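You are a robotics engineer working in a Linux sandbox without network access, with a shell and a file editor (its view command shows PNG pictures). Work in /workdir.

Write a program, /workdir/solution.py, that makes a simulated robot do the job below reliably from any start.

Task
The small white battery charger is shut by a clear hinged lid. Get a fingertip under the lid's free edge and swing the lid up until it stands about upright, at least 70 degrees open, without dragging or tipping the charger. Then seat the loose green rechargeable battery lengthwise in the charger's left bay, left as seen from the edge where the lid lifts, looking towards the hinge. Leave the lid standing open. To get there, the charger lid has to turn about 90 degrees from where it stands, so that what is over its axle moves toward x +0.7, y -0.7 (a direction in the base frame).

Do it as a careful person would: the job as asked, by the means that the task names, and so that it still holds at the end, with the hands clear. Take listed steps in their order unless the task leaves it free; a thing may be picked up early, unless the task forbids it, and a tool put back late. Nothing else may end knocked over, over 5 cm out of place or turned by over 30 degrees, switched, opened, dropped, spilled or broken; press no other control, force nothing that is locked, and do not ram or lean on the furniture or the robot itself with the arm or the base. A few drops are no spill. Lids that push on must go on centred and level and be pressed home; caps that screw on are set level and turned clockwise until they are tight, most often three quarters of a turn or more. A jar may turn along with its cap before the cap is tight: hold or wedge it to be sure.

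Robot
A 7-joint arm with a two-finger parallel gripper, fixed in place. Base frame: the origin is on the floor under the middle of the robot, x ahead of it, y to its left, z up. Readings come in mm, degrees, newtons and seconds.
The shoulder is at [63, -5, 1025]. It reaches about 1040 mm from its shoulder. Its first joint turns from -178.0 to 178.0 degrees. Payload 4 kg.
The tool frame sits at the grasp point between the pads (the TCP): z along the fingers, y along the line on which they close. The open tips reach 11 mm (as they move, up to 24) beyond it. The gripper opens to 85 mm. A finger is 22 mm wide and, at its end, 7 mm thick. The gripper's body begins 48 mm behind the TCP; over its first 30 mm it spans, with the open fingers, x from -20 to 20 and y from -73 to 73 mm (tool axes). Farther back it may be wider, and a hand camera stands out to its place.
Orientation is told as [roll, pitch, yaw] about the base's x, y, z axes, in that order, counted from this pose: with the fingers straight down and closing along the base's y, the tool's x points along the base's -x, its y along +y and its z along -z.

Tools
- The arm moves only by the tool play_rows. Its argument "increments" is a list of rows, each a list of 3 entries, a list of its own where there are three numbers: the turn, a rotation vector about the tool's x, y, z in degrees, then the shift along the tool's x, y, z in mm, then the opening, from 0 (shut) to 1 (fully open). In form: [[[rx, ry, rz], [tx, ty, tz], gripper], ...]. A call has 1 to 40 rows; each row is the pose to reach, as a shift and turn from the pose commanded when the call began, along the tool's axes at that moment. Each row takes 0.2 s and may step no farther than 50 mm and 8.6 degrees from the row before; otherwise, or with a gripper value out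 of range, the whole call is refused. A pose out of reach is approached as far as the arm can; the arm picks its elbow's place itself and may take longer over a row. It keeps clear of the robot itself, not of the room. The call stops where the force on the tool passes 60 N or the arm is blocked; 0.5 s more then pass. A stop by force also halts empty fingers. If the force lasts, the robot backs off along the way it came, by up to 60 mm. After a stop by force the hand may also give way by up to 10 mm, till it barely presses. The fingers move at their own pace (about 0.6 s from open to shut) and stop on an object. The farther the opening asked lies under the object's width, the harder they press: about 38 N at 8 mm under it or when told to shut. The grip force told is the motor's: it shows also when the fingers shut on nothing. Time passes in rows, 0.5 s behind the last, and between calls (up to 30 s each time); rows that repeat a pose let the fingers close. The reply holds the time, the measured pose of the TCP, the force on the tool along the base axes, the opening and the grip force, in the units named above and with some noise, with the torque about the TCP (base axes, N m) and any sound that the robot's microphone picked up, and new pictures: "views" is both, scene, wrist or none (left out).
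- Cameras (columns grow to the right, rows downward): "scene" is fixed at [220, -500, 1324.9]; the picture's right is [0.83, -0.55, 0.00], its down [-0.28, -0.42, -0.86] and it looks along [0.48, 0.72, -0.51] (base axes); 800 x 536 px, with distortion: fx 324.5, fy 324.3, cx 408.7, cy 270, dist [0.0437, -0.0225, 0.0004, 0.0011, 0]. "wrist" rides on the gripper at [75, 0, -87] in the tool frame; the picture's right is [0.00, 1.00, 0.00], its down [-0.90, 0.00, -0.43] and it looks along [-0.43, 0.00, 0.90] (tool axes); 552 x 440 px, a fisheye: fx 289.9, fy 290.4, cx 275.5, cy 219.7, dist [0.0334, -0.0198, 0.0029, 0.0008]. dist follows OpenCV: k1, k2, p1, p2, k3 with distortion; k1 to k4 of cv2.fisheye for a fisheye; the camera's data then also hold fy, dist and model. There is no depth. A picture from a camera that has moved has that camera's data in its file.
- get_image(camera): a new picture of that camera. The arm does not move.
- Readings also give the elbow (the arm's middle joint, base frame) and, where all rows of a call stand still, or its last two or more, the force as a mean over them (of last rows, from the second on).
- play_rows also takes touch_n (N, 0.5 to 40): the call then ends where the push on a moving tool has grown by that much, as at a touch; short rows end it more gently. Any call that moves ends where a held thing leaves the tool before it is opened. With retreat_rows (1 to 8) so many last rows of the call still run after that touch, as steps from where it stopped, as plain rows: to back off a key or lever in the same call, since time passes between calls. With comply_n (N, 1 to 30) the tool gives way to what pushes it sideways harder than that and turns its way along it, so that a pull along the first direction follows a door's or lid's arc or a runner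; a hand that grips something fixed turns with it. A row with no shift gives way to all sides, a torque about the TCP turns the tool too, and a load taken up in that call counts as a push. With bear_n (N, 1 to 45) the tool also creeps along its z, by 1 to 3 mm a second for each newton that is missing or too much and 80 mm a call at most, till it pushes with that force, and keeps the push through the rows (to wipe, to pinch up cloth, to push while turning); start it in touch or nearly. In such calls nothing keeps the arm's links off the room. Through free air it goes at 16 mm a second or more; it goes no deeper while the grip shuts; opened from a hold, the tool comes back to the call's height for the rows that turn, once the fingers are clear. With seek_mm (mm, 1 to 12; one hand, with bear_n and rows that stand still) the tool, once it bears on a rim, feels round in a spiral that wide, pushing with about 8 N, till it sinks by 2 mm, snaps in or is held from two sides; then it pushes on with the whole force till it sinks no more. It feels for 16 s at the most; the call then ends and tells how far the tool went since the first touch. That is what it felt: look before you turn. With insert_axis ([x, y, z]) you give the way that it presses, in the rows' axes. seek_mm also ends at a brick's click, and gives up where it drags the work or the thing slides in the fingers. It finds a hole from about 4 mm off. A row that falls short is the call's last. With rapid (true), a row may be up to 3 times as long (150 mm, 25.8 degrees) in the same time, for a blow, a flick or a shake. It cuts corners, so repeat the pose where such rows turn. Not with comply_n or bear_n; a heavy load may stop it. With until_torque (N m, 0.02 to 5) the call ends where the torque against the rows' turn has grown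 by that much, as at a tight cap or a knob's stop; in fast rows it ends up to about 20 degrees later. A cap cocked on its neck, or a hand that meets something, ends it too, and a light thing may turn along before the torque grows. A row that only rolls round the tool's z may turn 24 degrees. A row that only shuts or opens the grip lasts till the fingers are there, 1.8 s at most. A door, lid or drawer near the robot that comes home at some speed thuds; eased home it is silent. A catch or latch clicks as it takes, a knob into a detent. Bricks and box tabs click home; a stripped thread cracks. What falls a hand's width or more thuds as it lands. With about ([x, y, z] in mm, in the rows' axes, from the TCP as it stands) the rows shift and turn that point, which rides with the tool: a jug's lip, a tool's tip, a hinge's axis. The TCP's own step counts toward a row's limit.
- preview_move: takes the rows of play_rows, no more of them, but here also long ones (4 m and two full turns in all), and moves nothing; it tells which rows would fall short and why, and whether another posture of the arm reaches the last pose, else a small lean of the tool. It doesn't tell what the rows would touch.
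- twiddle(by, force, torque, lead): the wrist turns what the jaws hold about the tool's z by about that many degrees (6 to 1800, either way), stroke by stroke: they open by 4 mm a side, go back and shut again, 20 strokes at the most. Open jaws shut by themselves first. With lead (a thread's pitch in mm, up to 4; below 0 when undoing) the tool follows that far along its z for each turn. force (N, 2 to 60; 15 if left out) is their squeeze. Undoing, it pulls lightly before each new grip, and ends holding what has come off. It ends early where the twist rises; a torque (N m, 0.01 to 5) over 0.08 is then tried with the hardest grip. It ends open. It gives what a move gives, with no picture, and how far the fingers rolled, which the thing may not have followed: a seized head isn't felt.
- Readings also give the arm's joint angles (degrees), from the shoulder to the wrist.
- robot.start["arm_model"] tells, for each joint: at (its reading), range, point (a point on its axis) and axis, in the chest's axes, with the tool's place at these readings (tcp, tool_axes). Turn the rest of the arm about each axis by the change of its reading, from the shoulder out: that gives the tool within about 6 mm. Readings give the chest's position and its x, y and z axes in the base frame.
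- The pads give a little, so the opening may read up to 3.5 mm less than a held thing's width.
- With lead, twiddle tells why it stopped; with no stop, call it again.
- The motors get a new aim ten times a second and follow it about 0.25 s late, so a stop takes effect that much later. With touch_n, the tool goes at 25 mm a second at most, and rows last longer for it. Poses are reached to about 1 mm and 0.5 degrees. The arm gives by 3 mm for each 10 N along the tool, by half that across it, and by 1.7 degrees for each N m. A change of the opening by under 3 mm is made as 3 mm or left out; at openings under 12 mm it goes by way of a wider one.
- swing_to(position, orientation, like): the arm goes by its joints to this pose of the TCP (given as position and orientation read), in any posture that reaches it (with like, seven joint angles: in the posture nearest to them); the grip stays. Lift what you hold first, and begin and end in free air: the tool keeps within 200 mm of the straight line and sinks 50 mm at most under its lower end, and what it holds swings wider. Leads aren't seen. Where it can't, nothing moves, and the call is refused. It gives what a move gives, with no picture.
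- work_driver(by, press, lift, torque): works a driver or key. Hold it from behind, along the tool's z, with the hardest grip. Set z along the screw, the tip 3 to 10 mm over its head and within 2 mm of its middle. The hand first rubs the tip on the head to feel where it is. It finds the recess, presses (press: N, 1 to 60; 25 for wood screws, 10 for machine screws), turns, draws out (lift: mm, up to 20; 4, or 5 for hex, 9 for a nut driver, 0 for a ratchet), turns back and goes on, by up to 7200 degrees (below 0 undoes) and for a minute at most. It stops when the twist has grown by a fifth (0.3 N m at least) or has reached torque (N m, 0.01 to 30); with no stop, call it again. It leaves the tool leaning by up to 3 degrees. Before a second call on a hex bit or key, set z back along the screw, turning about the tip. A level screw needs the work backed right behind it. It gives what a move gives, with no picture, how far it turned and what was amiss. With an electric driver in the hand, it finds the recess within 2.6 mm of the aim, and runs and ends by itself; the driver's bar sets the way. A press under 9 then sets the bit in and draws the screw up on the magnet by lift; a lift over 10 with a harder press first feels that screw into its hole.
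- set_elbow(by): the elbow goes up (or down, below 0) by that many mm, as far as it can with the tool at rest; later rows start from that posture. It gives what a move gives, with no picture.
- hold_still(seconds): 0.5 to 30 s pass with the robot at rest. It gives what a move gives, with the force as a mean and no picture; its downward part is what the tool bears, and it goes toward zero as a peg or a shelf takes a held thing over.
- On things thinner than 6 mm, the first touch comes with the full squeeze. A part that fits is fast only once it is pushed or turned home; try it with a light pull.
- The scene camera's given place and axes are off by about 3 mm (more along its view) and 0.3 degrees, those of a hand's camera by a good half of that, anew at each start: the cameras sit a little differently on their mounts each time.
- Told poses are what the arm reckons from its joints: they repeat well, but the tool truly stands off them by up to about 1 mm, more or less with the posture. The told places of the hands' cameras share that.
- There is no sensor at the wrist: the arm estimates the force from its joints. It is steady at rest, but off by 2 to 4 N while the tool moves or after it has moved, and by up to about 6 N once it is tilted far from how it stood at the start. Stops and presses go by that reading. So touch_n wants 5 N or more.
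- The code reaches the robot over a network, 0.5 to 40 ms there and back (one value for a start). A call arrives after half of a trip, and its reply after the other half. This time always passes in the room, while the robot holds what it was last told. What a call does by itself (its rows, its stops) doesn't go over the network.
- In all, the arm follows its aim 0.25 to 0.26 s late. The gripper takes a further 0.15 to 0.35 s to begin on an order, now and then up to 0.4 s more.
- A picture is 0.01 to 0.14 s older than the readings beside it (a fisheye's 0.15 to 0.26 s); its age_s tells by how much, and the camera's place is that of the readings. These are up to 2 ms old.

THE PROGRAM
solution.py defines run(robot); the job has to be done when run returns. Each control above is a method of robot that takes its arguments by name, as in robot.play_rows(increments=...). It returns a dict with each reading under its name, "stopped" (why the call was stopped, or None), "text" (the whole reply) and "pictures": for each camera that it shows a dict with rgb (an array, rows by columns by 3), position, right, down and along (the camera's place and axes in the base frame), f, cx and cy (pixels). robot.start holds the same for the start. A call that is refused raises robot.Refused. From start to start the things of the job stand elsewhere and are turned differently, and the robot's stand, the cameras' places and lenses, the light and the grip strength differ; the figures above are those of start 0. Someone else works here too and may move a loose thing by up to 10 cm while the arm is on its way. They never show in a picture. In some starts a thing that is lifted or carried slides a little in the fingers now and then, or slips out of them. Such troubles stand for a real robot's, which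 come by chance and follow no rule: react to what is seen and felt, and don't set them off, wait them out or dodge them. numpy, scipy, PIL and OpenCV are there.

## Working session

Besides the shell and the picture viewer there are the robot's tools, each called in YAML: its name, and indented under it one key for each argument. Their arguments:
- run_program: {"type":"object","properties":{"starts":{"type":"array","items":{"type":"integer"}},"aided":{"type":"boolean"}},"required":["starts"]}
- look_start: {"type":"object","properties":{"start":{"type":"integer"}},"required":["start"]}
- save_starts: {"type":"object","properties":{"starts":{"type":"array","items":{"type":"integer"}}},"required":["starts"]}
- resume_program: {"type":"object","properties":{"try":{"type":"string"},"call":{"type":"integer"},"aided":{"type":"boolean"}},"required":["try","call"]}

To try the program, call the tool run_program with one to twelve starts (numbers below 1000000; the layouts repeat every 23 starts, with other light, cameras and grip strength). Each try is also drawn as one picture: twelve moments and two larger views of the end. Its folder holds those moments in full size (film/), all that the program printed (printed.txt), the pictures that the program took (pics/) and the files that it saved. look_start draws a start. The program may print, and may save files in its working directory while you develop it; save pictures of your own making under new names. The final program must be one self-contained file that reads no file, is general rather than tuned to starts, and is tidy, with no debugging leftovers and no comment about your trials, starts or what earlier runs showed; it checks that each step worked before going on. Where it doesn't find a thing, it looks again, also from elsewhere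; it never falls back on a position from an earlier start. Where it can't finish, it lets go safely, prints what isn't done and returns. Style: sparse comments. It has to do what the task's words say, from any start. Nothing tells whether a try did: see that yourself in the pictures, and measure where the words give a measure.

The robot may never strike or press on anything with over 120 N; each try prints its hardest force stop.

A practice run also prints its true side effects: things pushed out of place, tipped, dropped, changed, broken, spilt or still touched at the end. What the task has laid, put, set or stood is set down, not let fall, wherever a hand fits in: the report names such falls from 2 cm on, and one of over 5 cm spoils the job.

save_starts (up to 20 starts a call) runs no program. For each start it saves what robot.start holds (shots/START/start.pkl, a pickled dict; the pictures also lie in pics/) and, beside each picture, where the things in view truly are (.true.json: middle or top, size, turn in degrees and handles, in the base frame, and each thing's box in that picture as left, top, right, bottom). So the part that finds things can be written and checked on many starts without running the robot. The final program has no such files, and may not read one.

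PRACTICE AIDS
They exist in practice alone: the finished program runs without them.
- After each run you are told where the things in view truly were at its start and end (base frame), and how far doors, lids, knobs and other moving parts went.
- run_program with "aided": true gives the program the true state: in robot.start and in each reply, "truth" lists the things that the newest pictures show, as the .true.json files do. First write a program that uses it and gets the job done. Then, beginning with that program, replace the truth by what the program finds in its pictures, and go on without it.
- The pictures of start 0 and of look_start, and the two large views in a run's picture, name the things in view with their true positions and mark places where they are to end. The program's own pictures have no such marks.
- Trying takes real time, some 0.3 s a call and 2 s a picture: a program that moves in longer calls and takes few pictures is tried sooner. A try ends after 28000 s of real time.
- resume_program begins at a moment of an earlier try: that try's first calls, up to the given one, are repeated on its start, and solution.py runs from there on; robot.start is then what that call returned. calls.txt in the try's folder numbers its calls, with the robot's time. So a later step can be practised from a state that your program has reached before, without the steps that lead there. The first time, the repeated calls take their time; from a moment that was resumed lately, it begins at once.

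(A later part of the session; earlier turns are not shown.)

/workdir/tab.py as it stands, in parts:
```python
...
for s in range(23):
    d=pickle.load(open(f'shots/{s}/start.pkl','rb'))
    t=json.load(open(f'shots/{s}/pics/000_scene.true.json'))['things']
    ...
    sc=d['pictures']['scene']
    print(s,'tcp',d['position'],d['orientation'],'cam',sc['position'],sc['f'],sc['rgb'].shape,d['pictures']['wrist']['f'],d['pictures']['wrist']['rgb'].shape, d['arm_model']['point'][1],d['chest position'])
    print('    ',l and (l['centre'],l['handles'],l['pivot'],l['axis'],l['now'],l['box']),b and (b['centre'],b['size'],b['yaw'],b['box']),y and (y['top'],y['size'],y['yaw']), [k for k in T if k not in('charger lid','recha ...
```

View /workdir/m.png

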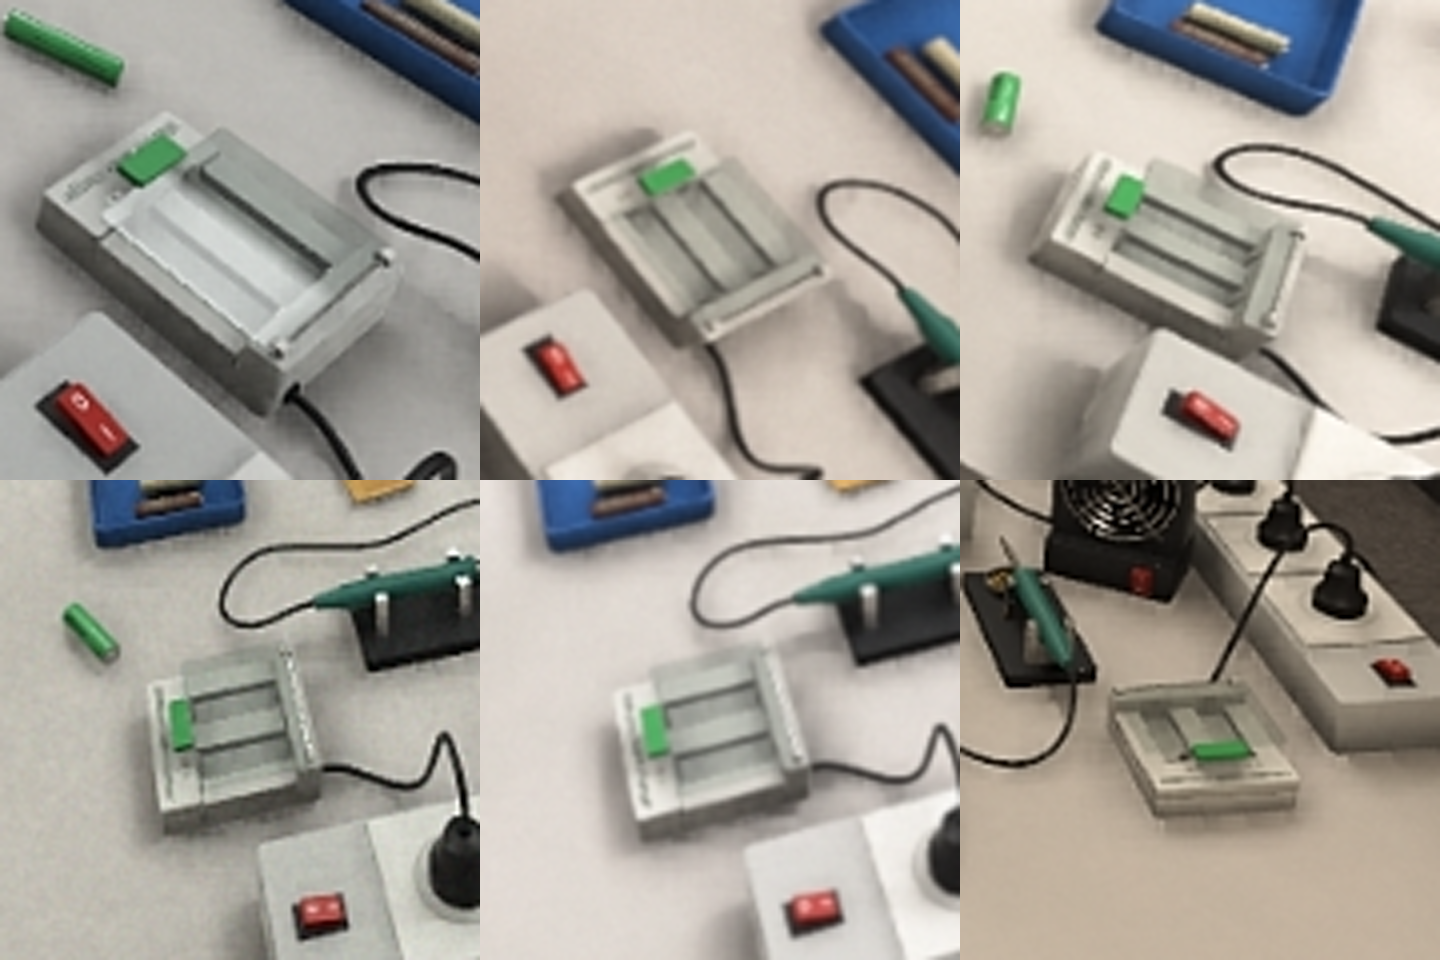

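```bash
cd /workdir; cat > base.py <<'E'
import numpy as np, cv2, pickle
from scipy.spatial.transform import Rotation as Rot
R0=np.diag([-1.,1.,-1.])
def rot_of(o): return Rot.from_euler('xyz',o,degrees=True).as_matrix()@R0
def ori_of(R): return Rot.from_matrix(R@R0).as_euler('xyz',degrees=True)
def tool_rot(yaw,pitch=0,roll=0): return rot_of([roll,pitch,yaw])
class Arm:
    def __init__(s,robot):
        s.r=robot; s.last=robot.start; s.p=np.array(s.last['position'],float); s.R=rot_of(s.last['orientation']); s.g=min(1,s.last['width']/85)
    def sync(s):
        s.p=np.array(s.last['position'],float); s.R=rot_of(s.last['orientation'])
    def path(s,poses,step=40,ang=8,views='none',**kw):
        rows=[];p,R,g=s.p,s.R,s.g
        for P,Q,G in poses:
            P=np.array(P,float); G=g if G is None else G; Q=R if Q is None else Q
            rv=Rot.from_matrix(R.T@Q).as_rotvec()
            n=int(max(1,np.ceil(np.linalg.norm(P-p)/step),np.ceil(np.degrees(np.linalg.norm(rv))/ang)))
            for i in range(1,n+1):
                rows.append((p+(P-p)*i/n,R@Rot.from_rotvec(rv*i/n).as_matrix(),G))
            p,R,g=P,Q,G
        while rows:
            ch,rows=rows[:40],rows[40:]
            inc=[[np.degrees(Rot.from_matrix(s.R.T@Q).as_rotvec()).tolist(),(s.R.T@(P-s.p)).tolist(),float(G)] for P,Q,G in ch]
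            s.last=s.r.play_rows(increments=inc,views=views if not rows else 'none',**kw)
            s.p,s.R,s.g=ch[-1]
            if s.last['stopped']:
                print('STOP',s.last['stopped']); s.sync(); break
        return s.last
    def go(s,P,Q=None,G=None,**kw): return s.path([(P,Q,G)],**kw)
def thing(rep,name):
    for t in rep.get('truth',[]):
        if t['name']==name: return t
E
cat base.py > solution.py; cat >> solution.py <<'E'
def run(robot):
    a=Arm(robot)
    print(robot.start['truth'])
    lid=thing(robot.start,'charger lid'); bat=thing(robot.start,'rechargeable battery')
    c=np.array(lid['centre']); u=np.array([1,-1,0])/2**.5; v=np.array([1,1,0])/2**.5; z=np.array([0,0,1.])
    shots=[]
    def shot():
        r=robot.get_image(camera='wrist'); shots.append(r); print(len(shots)-1,r['position'] if 'position' in r else None, r.get('orientation'), a.p.round(1), r.get('joint angles'))
    a.go([c[0]-60,c[1]+60,1000],tool_rot(-45),1); shot()
    print(a.last['text']); print(shots[0].keys()); print(shots[0]['text'])
    a.go(c+z*120,tool_rot(-45)); shot()
    a.go(c+z*60,tool_rot(-45)); shot()
    a.go(c+z*35-u*20,tool_rot(-45)); shot()
    a.go(c+z*60+u*40,tool_rot(-45,15)); shot()
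    a.go(c+z*40-u*50,tool_rot(-45,-25)); shot()
    a.go(c+z*20-u*70,tool_rot(-45,-25)); shot()
    a.go(c+z*60-u*30,tool_rot(-45,0)); 
    a.go(c+z*40-u*20,tool_rot(-90,0)); shot()
    a.go(c+z*50-u*20,tool_rot(-135,0)); shot()
    a.go(c+z*50-u*20,tool_rot(0,0)); shot()
    a.go(c+z*50-u*20,tool_rot(45,0)); shot()
    b=np.array(bat['centre'])
    a.go(b+z*100,tool_rot(bat['yaw'],0)); shot()
    a.go(b+z*30,tool_rot(bat['yaw'],0)); shot()
    a.go(b+z*50,tool_rot(bat['yaw']-90,0)); shot()
    a.go(b+z*50,None,0); shot()
    r=robot.get_image(camera='scene'); shots.append(r)
    pickle.dump(shots,open('shots.pkl','wb'))
E
```

```text
(no output)
```

run_program:
  starts: [0]
  aided: true

```text
start 0: the program ran to its end; ended at 31 s after 32 calls; force stops 0; side effects: none; picture: runs/004_start0/film.png
truly, at the start (base frame, mm): charger lid middle [685.0, -127.0, 772.0], turned to -0.0 degrees (shut 0.0, open 105.0); rechargeable battery middle [701.0, 65.0, 747.0], turned 30.0 degrees; first charger bay top [699.0, -114.0, 754.0], turned -135.0 degrees
truly, at the end (base frame, mm): charger lid middle [685.0, -127.0, 772.0], turned to -0.0 degrees (shut 0.0, open 105.0); rechargeable battery middle [701.0, 65.0, 747.0], turned 30.0 degrees; first charger bay top [699.0, -114.0, 754.0], turned -135.0 degrees; alkaline battery middle [814.0, 29.0, 751.0], turned -45.0 degrees; alkaline battery middle [837.0, 44.0, 751.0], turned -45.0 degrees; blue battery tray middle [852.0, 67.0, 751.0], turned -135.0 degrees; iron cord middle [854.0, -112.0, 748.0]; battery charger middle [682.0, -124.0, 754.0], turned -135.0 degrees; practice board middle [933.0, -71.0, 744.0], turned -127.0 degrees; soldering iron middle [841.0, -190.0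, 776.0], turned -45.0 degrees; test wheel middle [1010.0, 14.0, 790.0], turned to -0.0 degrees (shut 0.0, open 360.0); iron rest middle [843.0, -192.0, 761.0], turned -135.0 degrees; battery tester middle [997.0, 184.0, 753.0], turned -135.0 degrees; motor test rig middle [1043.0, 18.0, 770.0], turned -135.0 degrees; charger cord middle [694.0, -245.0, 793.0]; tester plunger middle [1027.0, 214.0, 759.0], slid to -0.0 (shut 0.0, open 8.0)
truly, parts that move: charger lid turns from 0 (shut) to 105 (open) degrees: -0 at the start, -0 to -0 on the way, -0 at the end; long socket rail switch turns from -12 (shut) to 12 (open) degrees: 12 at the start, 12 to 12 on the way, 12 at the end; fan switch turns from -12 (shut) to 12 (open) degrees: -12 at the start, -12 to -12 on the way, -12 at the end; fan rotor turns from 0 (shut) to 360 (open) degrees: -0 at the start, -0 to -0 on the way, -0 at the end; sprung charger contact slides from 0 (shut) to 3 (open) mm: -0 at the start, -0 to -0 on the way, -0 at the end; test wheel turns from 0 (shut) to 360 (open) degrees: -0 at the start, -0 to -0 on the way, -0 at the end; tester plunger slides from 0 (shut) to 8 (open) mm: -0 at the start, -0 to -0 on the way, -0 at the end
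[{'name': 'charger lid', 'centre': [685.0, -127.0, 772.0], 'handles': [[659.0, -100.0, 773.0]], 'moves': 'turns', 'axis': [0.71, 0.71, 0.0], 'pivot': [711.0, -153.0, 771.0], 'now': -0.0, 'shut_open': [0.0, 105.0]}, {'name': 'rechargeable battery', 'centre': [701.0, 65.0, 747.0], 'size': [50.0, 14.0, 14.0], 'yaw': 30.0, 'tilt': 0, 'foot_top_z': [740.0, 754.0]}, {'name': 'first charger bay', 'top': [699.0, -114.0, 754.0], 'size': [19.0, 55.0], 'yaw': -135.0}]
0 None None [ 625.  -67. 1000.] None
time_s: 2.8
position: [624.9, -67.4, 998.8]
orientation: [0.0, 0.4, -45.0]
contact_force: [-0.9, -0.9, 2.2]
ft_torque: [0.0, 0.0, -0.13]
width: 85.2
gripper_force: 0.0
joint angles: [-4.5, 38.0, 5.4, 60.7, -3.6, 81.7, 144.2]
elbow: [319.0, -25.9, 1356.0]
joints allow a turn about the tool's z of: [350.0, -40.0]
chest position: [-0.1, 0.1, 1024.8]
chest axes: [[1.0, 0.0, 0.0], [0.0, 1.0, 0.0], [0.0, 0.0, 1.0]]
dict_keys(['stopped', 'text', 'taken', 'truth', 'pictures'])
taken
1 None None [ 685. -127.  892.] None
2 None None [ 685. -127.  832.] None
3 None None [ 670.9 -112.9  807. ] None
4 None None [ 713.3 -155.3  832. ] None
5 None None [649.6 -91.6 812. ] None
6 None None [635.5 -77.5 792. ] None
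7 None None [ 670.9 -112.9  812. ] None
8 None None [ 670.9 -112.9  822. ] None
9 None None [ 670.9 -112.9  822. ] None
10 None None [ 670.9 -112.9  822. ] None
11 None None [701.  65. 847.] None
12 None None [701.  65. 777.] None
13 None None [701.  65. 797.] None
14 None None [701.  65. 797.] None
```

```bash
cd /workdir; ls runs/004_start0 runs/004_start0/pics; cat runs/004_start0/calls.txt | head -20; python3 - <<'E'
import pickle,cv2,numpy as np,glob
f=glob.glob('/workdir/runs/004_start0/**/shots.pkl',recursive=True)[0]
S=pickle.load(open(f,'rb'))
ims=[s['pictures']['wrist']['rgb'][:,:,::-1].copy() for s in S[:15]]
for i,im in enumerate(ims): cv2.putText(im,str(i),(5,25),0,0.9,(0,255,255),2)
cv2.imwrite('m.png',np.vstack([np.hstack(ims[i*3:i*3+3]) for i in range(3)]))
cv2.imwrite('m2.png',np.vstack([np.hstack(ims[9+i*3:9+i*3+3]) for i in range(2)]))
E
```

```text
runs/004_start0:
calls.txt
film
film.png
pics
printed.txt
shots.pkl
solution.py

runs/004_start0/pics:
000_scene.json
000_scene.png
000_wrist.json
000_wrist.png
002_wrist.json
002_wrist.png
004_wrist.json
004_wrist.png
007_wrist.json
007_wrist.png
009_wrist.json
009_wrist.png
011_wrist.json
011_wrist.png
014_wrist.json
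014_wrist.png
016_wrist.json
016_wrist.png
019_wrist.json
019_wrist.png
022_wrist.json
022_wrist.png
024_wrist.json
024_wrist.png
027_wrist.json
027_wrist.png
029_wrist.json
029_wrist.png
031_wrist.json
031_wrist.png
034_wrist.json
034_wrist.png
036_wrist.json
036_wrist.png
037_scene.json
037_scene.png
1 2.8 s play_rows
2 2.8 s get_image
3 4.1 s play_rows
4 4.2 s get_image
5 5.1 s play_rows
6 5.2 s get_image
7 6.1 s play_rows
8 6.1 s get_image
9 8.0 s play_rows
10 8.0 s get_image
11 10.6 s play_rows
12 10.7 s get_image
13 11.6 s play_rows
14 11.6 s get_image
15 12.9 s play_rows
16 14.7 s play_rows
17 14.7 s get_image
18 16.5 s play_rows
19 16.5 s get_image
20 20.5 s play_rows
```

View /workdir/m.png

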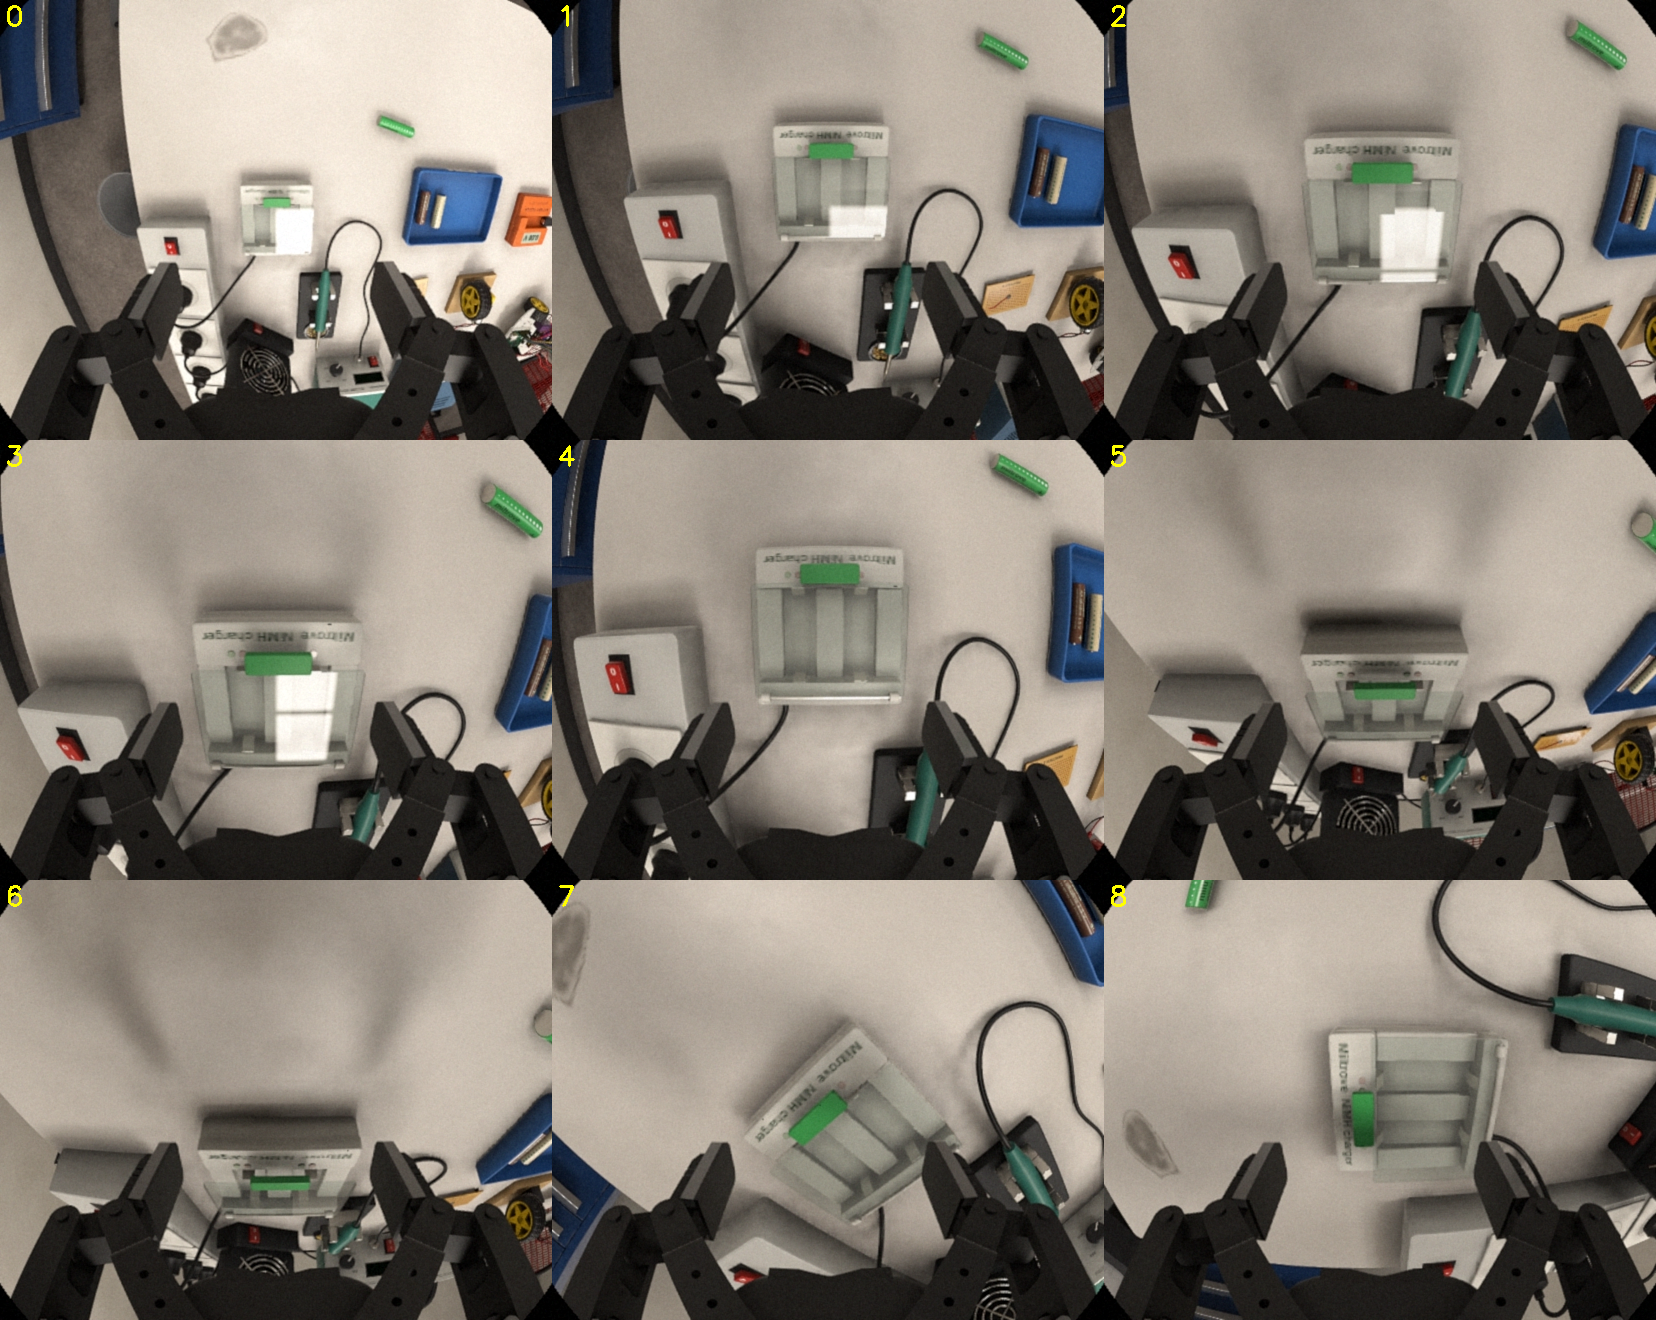

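View /workdir/m2.png

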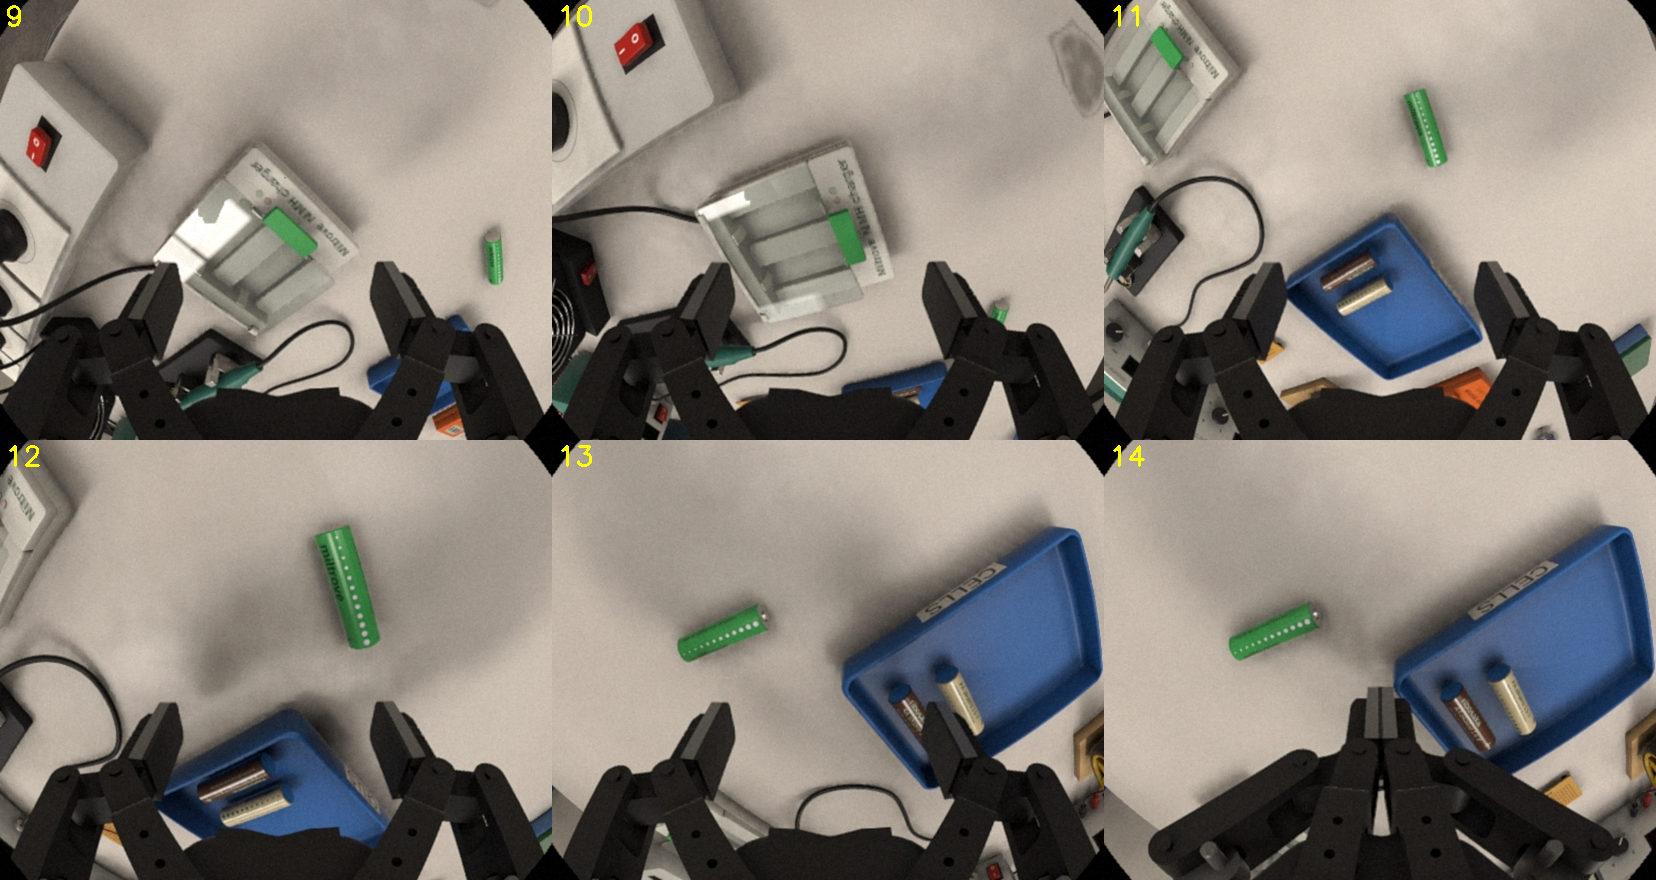

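```bash
cd /workdir; cat > cam.py <<'E'
import numpy as np, cv2
def project(pic,P):
    P=np.asarray(P,float); d=P-np.asarray(pic['position'])
    x,y,z=d@np.asarray(pic['right']),d@np.asarray(pic['down']),d@np.asarray(pic['along'])
    k=pic['dist']
    if pic['model']=='fisheye':
        r=np.hypot(x,y); t=np.arctan2(r,z); t2=t*t
        s=t*(1+t2*(k[0]+t2*(k[1]+t2*(k[2]+t2*k[3]))))/np.maximum(r,1e-9)
        a,b=x*s,y*s
    else:
        x,y=x/z,y/z; r2=x*x+y*y; s=1+r2*(k[0]+r2*(k[1]+r2*k[4]))
        a=x*s+2*k[2]*x*y+k[3]*(r2+2*x*x); b=y*s+k[2]*(r2+2*y*y)+2*k[3]*x*y
    return np.stack([pic['cx']+pic['f']*a,pic['cy']+pic['fy']*b],-1)
def rays(pic,uv):
    uv=np.asarray(uv,np.float64).reshape(-1,1,2)
    K=np.array([[pic['f'],0,pic['cx']],[0,pic['fy'],pic['cy']],[0,0,1]])
    n=(cv2.fisheye.undistortPoints if pic['model']=='fisheye' else cv2.undistortPoints)(uv,K,np.asarray(pic['dist'],float)).reshape(-1,2)
    d=n[:,:1]*pic['right']+n[:,1:]*pic['down']+pic['along']
    return d/np.linalg.norm(d,axis=1,keepdims=True)
def ortho(pic,c,u,v,z,half=(60,60),res=8):
    a=np.arange(-half[0],half[0],1/res); b=np.arange(-half[1],half[1],1/res)
    A,B=np.meshgrid(a,b)
    P=np.array([c[0],c[1],z])+(-B)[...,None]*u+(-A)[...,None]*v
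    m=project(pic,P).astype(np.float32)
    return cv2.remap(pic['rgb'],m[...,0],m[...,1],cv2.INTER_CUBIC)
def triang(obs):
    A=np.zeros((3,3));b=np.zeros(3)
    for pic,uv in obs:
        d=rays(pic,uv)[0];M=np.eye(3)-np.outer(d,d);A+=M;b+=M@pic['position']
    P=np.linalg.solve(A,b)
    return P,[np.round(project(p,P)-uv,1) for p,uv in obs]
E
python3 - <<'E'
import pickle,numpy as np
from cam import *
S=pickle.load(open('runs/004_start0/shots.pkl','rb'))
for i,s in enumerate(S[:15]):
    p=s['pictures']['wrist']
    y=p['right']; x=-0.9027*p['down']-0.4301*p['along']; z=np.cross(x,y)
    tcp=p['position']-75*x+87*z
    print(i,tcp.round(1),np.degrees(np.arctan2(-y[0],y[1])).round(1),z.round(3),project(p,[701,65,747]).round(),project(p,[659,-100,773]).round(),p['age_s'])
E
cat runs/004_start0/calls.txt | tail -20
```

```text
0 [625.2 -67.  998.3] -45.0 [-0.005  0.005 -1.   ] [397. 127.] [276. 200.] 0.209
1 [ 686.  -126.9  891.3] -44.9 [-0.002  0.004 -1.   ] [449.  48.] [275. 143.] 0.183
2 [ 685.7 -127.   831. ] -44.9 [-0.002  0.002 -1.   ] [495.  43.] [276. 163.] 0.203
3 [ 671.3 -112.3  805.9] -44.9 [-0.001  0.002 -1.   ] [518.  72.] [276. 221.] 0.205
4 [ 709.1 -150.9  829.7] -44.9 [-0.162  0.165 -0.973] [468.  33.] [276. 124.] 0.197
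5 [645.3 -86.8 806.1] -45.1 [ 0.316 -0.315 -0.895] [559. 106.] [276. 251.] 0.203
6 [631.7 -73.6 785.4] -45.2 [ 0.315 -0.316 -0.895] [565. 159.] [277. 303.] 0.196
7 [ 666.7 -108.3  807. ] -89.8 [ 0.02  -0.014 -1.   ] [343. -84.] [258. 236.] 0.199
8 [ 667.1 -108.   816.7] -134.8 [ 0.017 -0.016 -1.   ] [ 99. -13.] [252. 242.] 0.205
9 [ 666.8 -108.4  816.6] 0.1 [ 0.022 -0.018 -1.   ] [496. 259.] [294. 227.] 0.185
10 [ 666.4 -109.2  816.8] 24.2 [ 0.022 -0.018 -0.999] [443. 327.] [300. 236.] 0.207
11 [757.   47.7 841. ] 9.2 [ 0.019 -0.021 -0.999] [322. 125.] [63. 38.] 0.206
12 [758.6  46.4 770.6] 9.2 [ 0.02 -0.02 -1.  ] [349. 147.] [-29.  32.] 0.191
13 [758.3  46.7 790.5] -80.7 [ 0.019 -0.02  -0.999] [166. 193.] [122. 394.] 0.208
14 [758.4  46.3 790.6] -80.7 [ 0.019 -0.02  -1.   ] [166. 192.] [122. 394.] 0.198
13 11.6 s play_rows
14 11.6 s get_image
15 12.9 s play_rows
16 14.7 s play_rows
17 14.7 s get_image
18 16.5 s play_rows
19 16.5 s get_image
20 20.5 s play_rows
21 20.5 s get_image
22 22.4 s play_rows
23 22.5 s get_image
24 24.2 s play_rows
25 24.2 s get_image
26 25.3 s play_rows
27 25.3 s get_image
28 28.5 s play_rows
29 28.5 s get_image
30 30.8 s play_rows
31 30.8 s get_image
32 30.9 s get_image
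```

View /workdir/runs/004_start0/film.png

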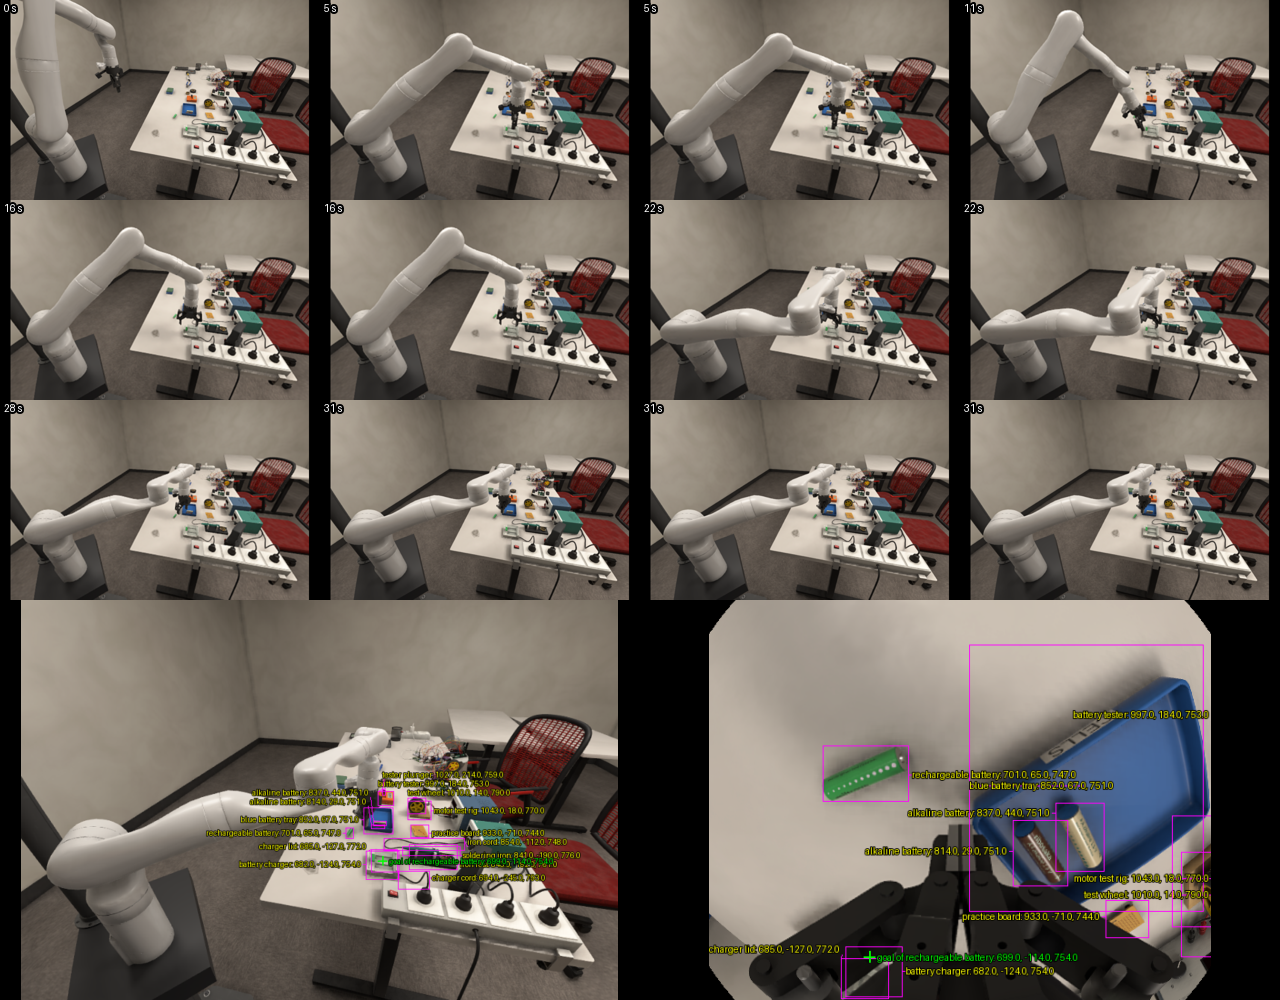

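```bash
cd /workdir; python3 - <<'E'
import pickle,numpy as np,cv2
from cam import *
S=pickle.load(open('runs/004_start0/shots.pkl','rb'))
def crop(i,x0,y0,w=200,h=200,k=4):
    im=S[i]['pictures']['wrist']['rgb'][y0:y0+h,x0:x0+w,::-1]
    im=cv2.resize(im,None,fx=k,fy=k,interpolation=cv2.INTER_CUBIC)
    im=np.clip((im.astype(float)-60)*1.6,0,255).astype(np.uint8)
    cv2.putText(im,f'{i} {x0},{y0}',(5,25),0,0.8,(0,255,255),2)
    return im
cv2.imwrite('m.png',np.vstack([np.hstack([crop(4,180,90),crop(8,200,130)]),np.hstack([crop(6,180,200),crop(10,140,130)])]))
for s in range(23):
    d=pickle.load(open(f'shots/{s}/start.pkl','rb')); print(s,d['position'],d['joint angles'], d['arm_model']['range'][6])
E
```

```text
0 [363.7, 255.3, 994.3] [29.8, 15.7, -12.9, 98.5, 3.8, 66.2, 136.2] [-175.0, 175.0]
1 [363.5, 241.1, 1064.7] [24.1, 11.9, -17.7, 90.2, 3.7, 78.5, 137.9] [-175.0, 175.0]
2 [368.3, -275.2, 1015.2] [-34.9, 16.0, 9.3, 93.5, -2.7, 70.7, -135.2] [-175.0, 175.0]
3 [444.0, 313.2, 1056.9] [36.8, 26.0, -3.7, 70.9, 1.6, 83.2, 139.7] [-175.0, 175.0]
4 [406.2, 141.0, 1037.2] [-20.1, 17.0, -54.7, 95.8, 14.3, 74.5, 142.8] [-175.0, 175.0]
5 [499.6, 310.6, 984.6] [28.8, 34.5, -11.5, 70.6, 6.7, 75.5, 140.0] [-175.0, 175.0]
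6 [434.7, 99.4, 1077.5] [-33.5, 23.9, -71.2, 87.3, 22.6, 84.9, 141.8] [-175.0, 175.0]
7 [451.2, -88.0, 1073.2] [1.8, 12.5, 18.7, 87.7, -4.0, 80.5, -162.8] [-175.0, 175.0]
8 [354.6, -292.2, 1076.0] [-42.8, 14.2, 3.0, 84.4, -0.9, 81.4, -134.1] [-175.0, 175.0]
9 [540.8, 56.1, 982.4] [-24.2, 36.8, -54.0, 82.3, 30.0, 76.0, 148.5] [-175.0, 175.0]
10 [482.6, 249.0, 1042.2] [15.6, 27.6, -24.7, 73.6, 11.3, 81.1, 140.5] [-175.0, 175.0]
11 [321.8, -328.6, 1033.8] [-50.7, 16.2, 1.2, 89.6, -0.4, 74.2, -127.9] [-175.0, 175.0]
12 [478.3, 258.2, 1030.9] [17.2, 27.9, -23.7, 75.1, 11.0, 79.2, 139.5] [-175.0, 175.0]
13 [403.8, 153.0, 1078.9] [-19.9, 16.5, -57.8, 89.1, 14.1, 82.1, 141.3] [-175.0, 175.0]
14 [449.4, 97.2, 1085.4] [-27.9, 21.8, -60.9, 83.8, 18.9, 85.5, 147.2] [-175.0, 175.0]
15 [352.9, 280.3, 1073.4] [37.7, 13.4, -7.5, 86.1, 1.6, 80.6, 134.7] [-175.0, 175.0]
16 [507.6, 98.9, 1035.4] [-16.7, 27.9, -46.6, 81.0, 20.2, 79.6, 149.8] [-175.0, 175.0]
17 [452.7, -300.7, 1042.0] [-22.9, 26.7, 24.4, 74.1, -10.8, 81.4, -133.4] [-175.0, 175.0]
18 [410.9, -265.6, 1086.0] [-18.6, 18.1, 27.0, 78.8, -8.2, 84.9, -134.9] [-175.0, 175.0]
19 [481.7, -160.8, 994.4] [7.9, 25.3, 43.1, 89.8, -17.9, 72.0, -141.8] [-175.0, 175.0]
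20 [386.9, -254.6, 993.2] [-25.2, 17.4, 17.1, 96.3, -5.5, 67.1, -136.3] [-175.0, 175.0]
21 [438.4, 138.1, 1067.9] [-22.9, 23.7, -63.5, 86.2, 21.2, 83.2, 138.9] [-175.0, 175.0]
22 [533.7, -69.3, 1042.5] [12.5, 25.4, 33.5, 77.7, -13.9, 80.9, -159.5] [-175.0, 175.0]
```

View /workdir/m.png

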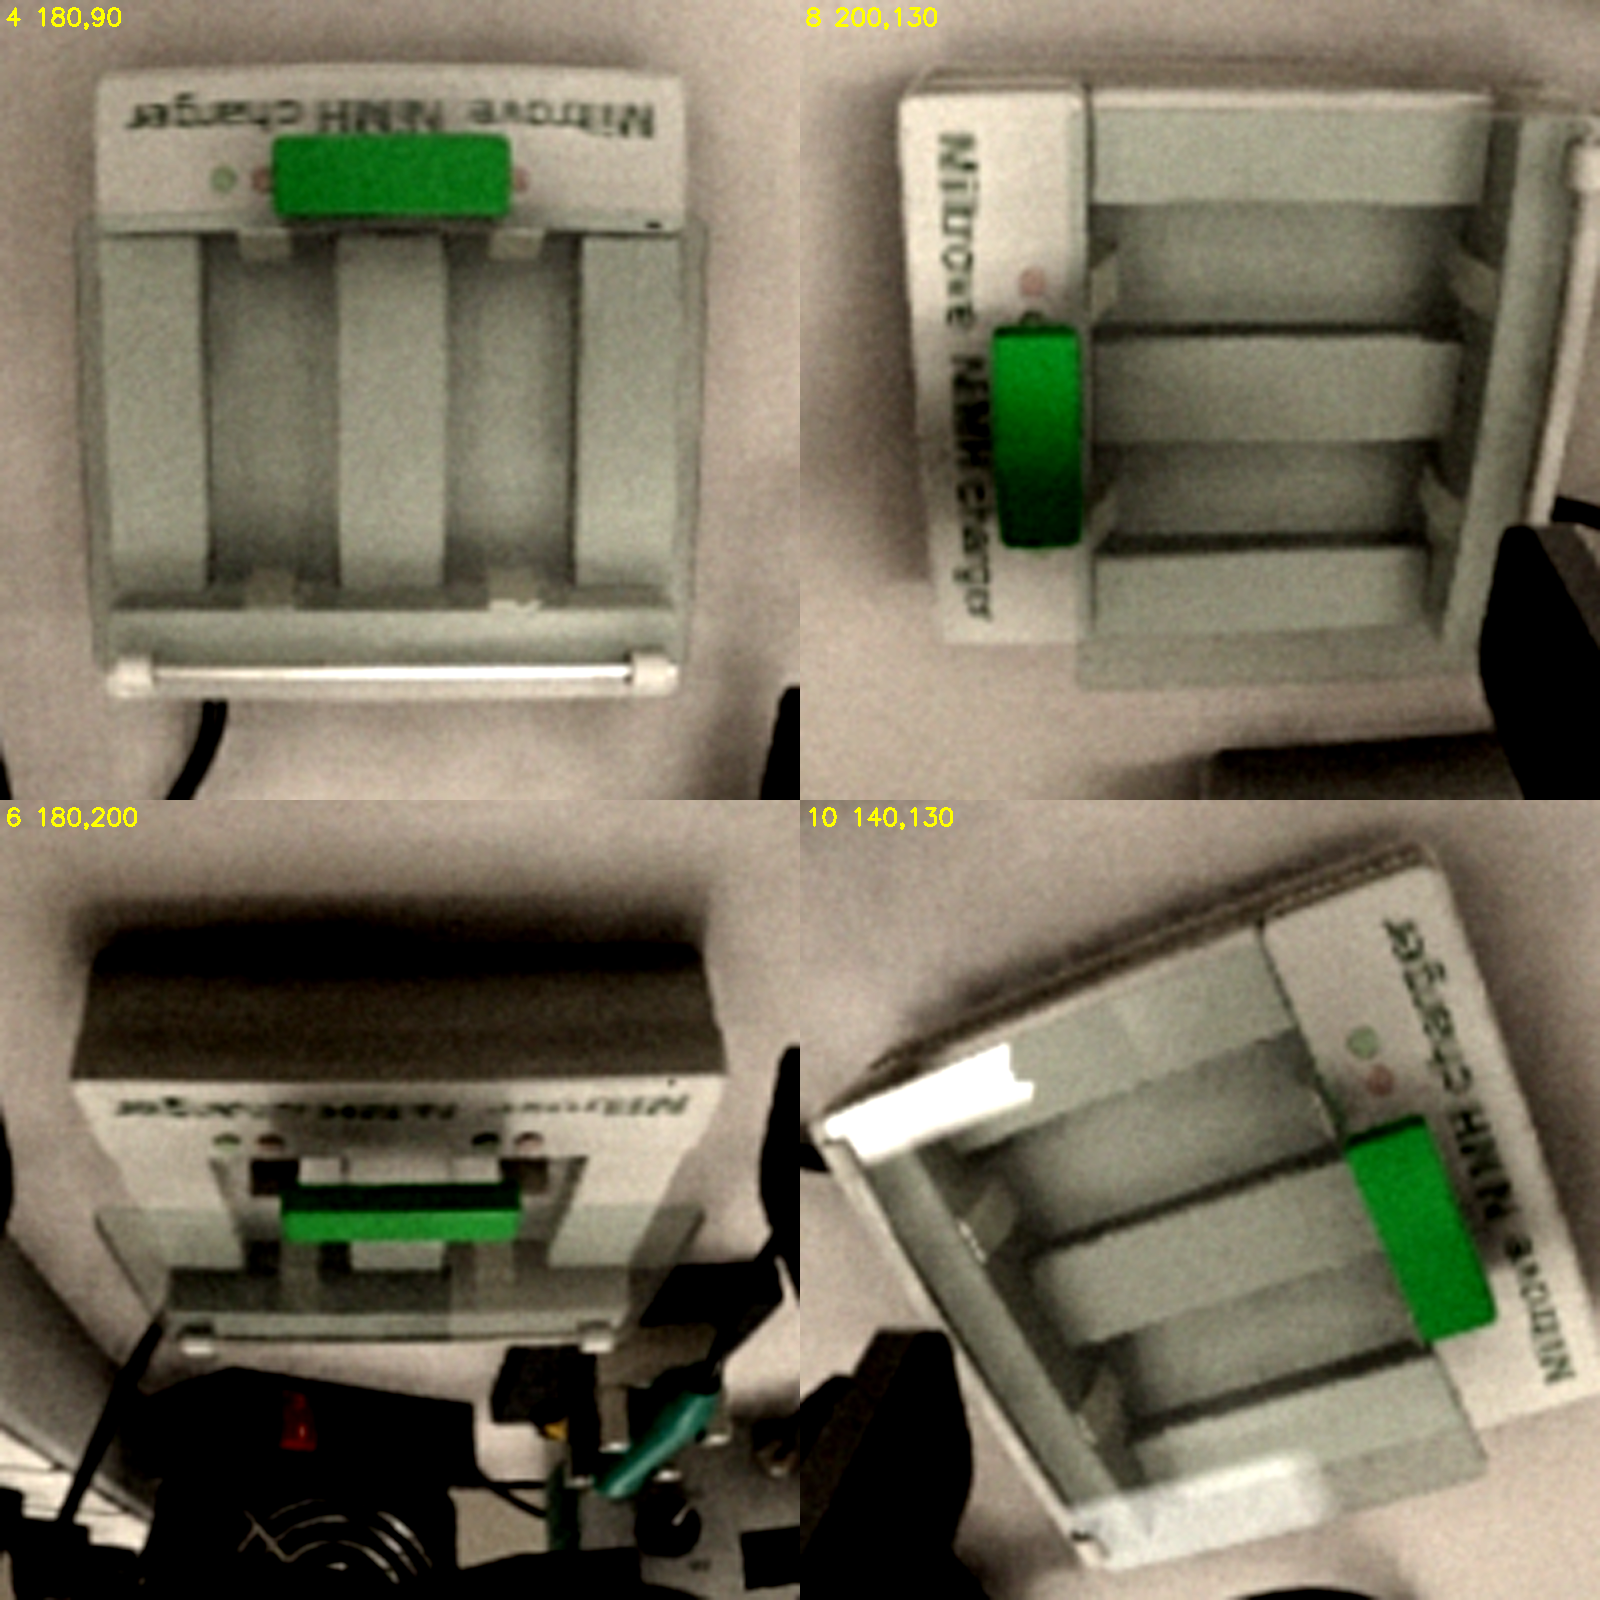

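```bash
cd /workdir; python3 - <<'E'
import pickle,numpy as np,cv2
from cam import *
S=pickle.load(open('runs/004_start0/shots.pkl','rb'))
O={4:(180,90,0,0),8:(200,130,800,0),6:(180,200,0,800),10:(140,130,800,800)}
u=np.array([1,-1,0])/2**.5; v=np.array([1,1,0])/2**.5; c=np.array([682.3,-123.7,0])
def T(name,d):
    obs=[(S[i]['pictures']['wrist'],np.array([O[i][0]+(X-O[i][2]+.5)/4-.5,O[i][1]+(Y-O[i][3]+.5)/4-.5])) for i,(X,Y) in d.items()]
    P,r=triang(obs); print(name,np.round([(P-c)@u,(P-c)@v,P[2]],1),[list(map(float,x)) for x in r])
T('deck f -v',{4:(98,75),8:(945,640),6:(75,1078),10:(1440,868)})
T('deck f +v',{4:(685,75),8:(899,95),6:(725,1075)})
T('tab f -v',{4:(272,137),8:(1005,547),6:(283,1210),10:(1425,1128)})
T('tab f +v',{4:(511,135),8:(993,335),6:(521,1209),10:(1495,1318)})
T('tab b -v',{4:(275,215),8:(1082,545),6:(290,1240),10:(1350,1150)})
T('tab b +v',{4:(511,214),8:(1078,335),6:(515,1238),10:(1425,1340)})
T('tab fb +v',{8:(993,326),6:(519,1184)})
T('tab fb -v',{10:(1422,1118),6:(280,1185)})
T('led g',{4:(224,180),6:(228,1141),10:(1362,1043)})
T('led r',{4:(520,181),6:(528,1141),8:(1033,281)})
T('deck b -v',{4:(102,232),10:(1262,930)})
T('deck b +v',{4:(683,230),8:(1085,95)})
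T('lid f -v',{4:(78,215),8:(1078,688),6:(97,1212)})
T('lid f +v',{4:(706,222),10:(1485,1475),6:(703,1210)})
T('knuckle +v',{4:(655,675),8:(1588,165),6:(597,1338),10:(1088,1548)})
T('rib c back -v',{4:(342,590),8:(1452,440),6:(352,1270),10:(1033,1265)})
T('rib c back +v',{4:(443,590),8:(1462,345),6:(442,1270),10:(1072,1345)})
T('rib +v back',{4:(576,588),8:(1482,207),6:(548,1268),10:(1128,1442)})
T('wall top +v',{4:(675,612),8:(1522,122),6:(630,1312)})
T('contact back +v top',{4:(515,605),8:(1495,285),6:(495,1305),10:(1075,1430)})
ims=[ortho(S[i]['pictures']['wrist'],c,u,v,z,res=6) for i,z in ((4,754),(8,754),(10,754),(7,754))]
for im in ims:
    for k in range(0,720,60):
        cv2.line(im,(k,0),(k,719),(255,0,0) if k==360 else (0,0,255),1); cv2.line(im,(0,k),(719,k),(255,0,0) if k==360 else (0,0,255),1)
cv2.imwrite('m.png',np.vstack([np.hstack(ims[:2]),np.hstack(ims[2:])])[:,:,::-1])
E
```

```text
deck f -v [-46.2 -41.3 760.2] [[2.1, -1.5], [-1.1, -0.5], [-1.5, 0.6], [-3.6, -0.4]]
deck f +v [-46.1  44.3 759.9] [[-0.6, -0.7], [0.8, -0.5], [0.3, 0.2]]
tab f -v [-34.5 -14.3 773.2] [[1.9, -1.9], [-0.6, -0.8], [-1.3, 0.7], [-3.0, -0.6]]
tab f +v [-34.7  17.  772.7] [[-0.1, -1.3], [-0.2, -0.8], [-1.0, -0.3], [-1.3, 1.0]]
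tab b -v [-24.2 -14.1 773.2] [[1.4, -2.5], [-0.9, -0.6], [-1.2, -0.0], [-3.8, 0.7]]
tab b +v [-24.2  17.1 772.9] [[-0.0, -2.0], [-0.3, -1.0], [-1.1, -0.3], [-2.0, 1.3]]
tab fb +v [-34.9  16.9 769.7] [[-0.2, -1.0], [-0.9, 0.4]]
tab fb -v [-35.6 -13.8 769.9] [[-0.0, -0.6], [0.5, 0.3]]
led g [-29.7 -22.7 760.6] [[1.5, -1.6], [-0.8, 0.0], [-2.0, -0.1]]
led r [-29.3  19.5 760.8] [[-0.4, -1.2], [-0.4, 0.4], [1.1, -1.0]]
deck b -v [-22.8 -41.4 760.2] [[1.0, -2.1], [-2.7, -0.2]]
deck b +v [-22.6  44.1 761.5] [[-0.1, -0.7], [0.9, -0.1]]
lid f -v [-24.1 -42.4 770.2] [[1.2, -0.6], [0.7, -0.9], [-2.0, 0.7]]
lid f +v [-24.2  45.3 769.9] [[0.0, -2.1], [-2.2, 0.1], [0.6, -0.1]]
knuckle +v [ 41.2  39.8 770.5] [[-1.0, -3.7], [1.7, -2.1], [-0.2, 0.5], [-1.8, 0.3]]
rib c back -v [ 31.   -6.4 758.8] [[0.2, -3.8], [-0.4, -1.2], [0.2, 0.1], [-4.5, 0.8]]
rib c back +v [ 31.1   9.3 758.8] [[0.3, -3.6], [0.9, -1.6], [-1.2, 0.1], [-2.7, 1.1]]
rib +v back [ 31.2  29.7 758.8] [[-0.2, -3.0], [0.5, -1.3], [-0.4, 0.0], [-2.3, 0.8]]
wall top +v [ 33.   44.  767.7] [[0.5, -2.5], [2.5, -1.4], [-1.6, 0.2]]
contact back +v top [ 32.9  19.9 765.2] [[0.5, -1.8], [1.8, 0.4], [0.0, -0.0], [-0.3, -0.4]]
```

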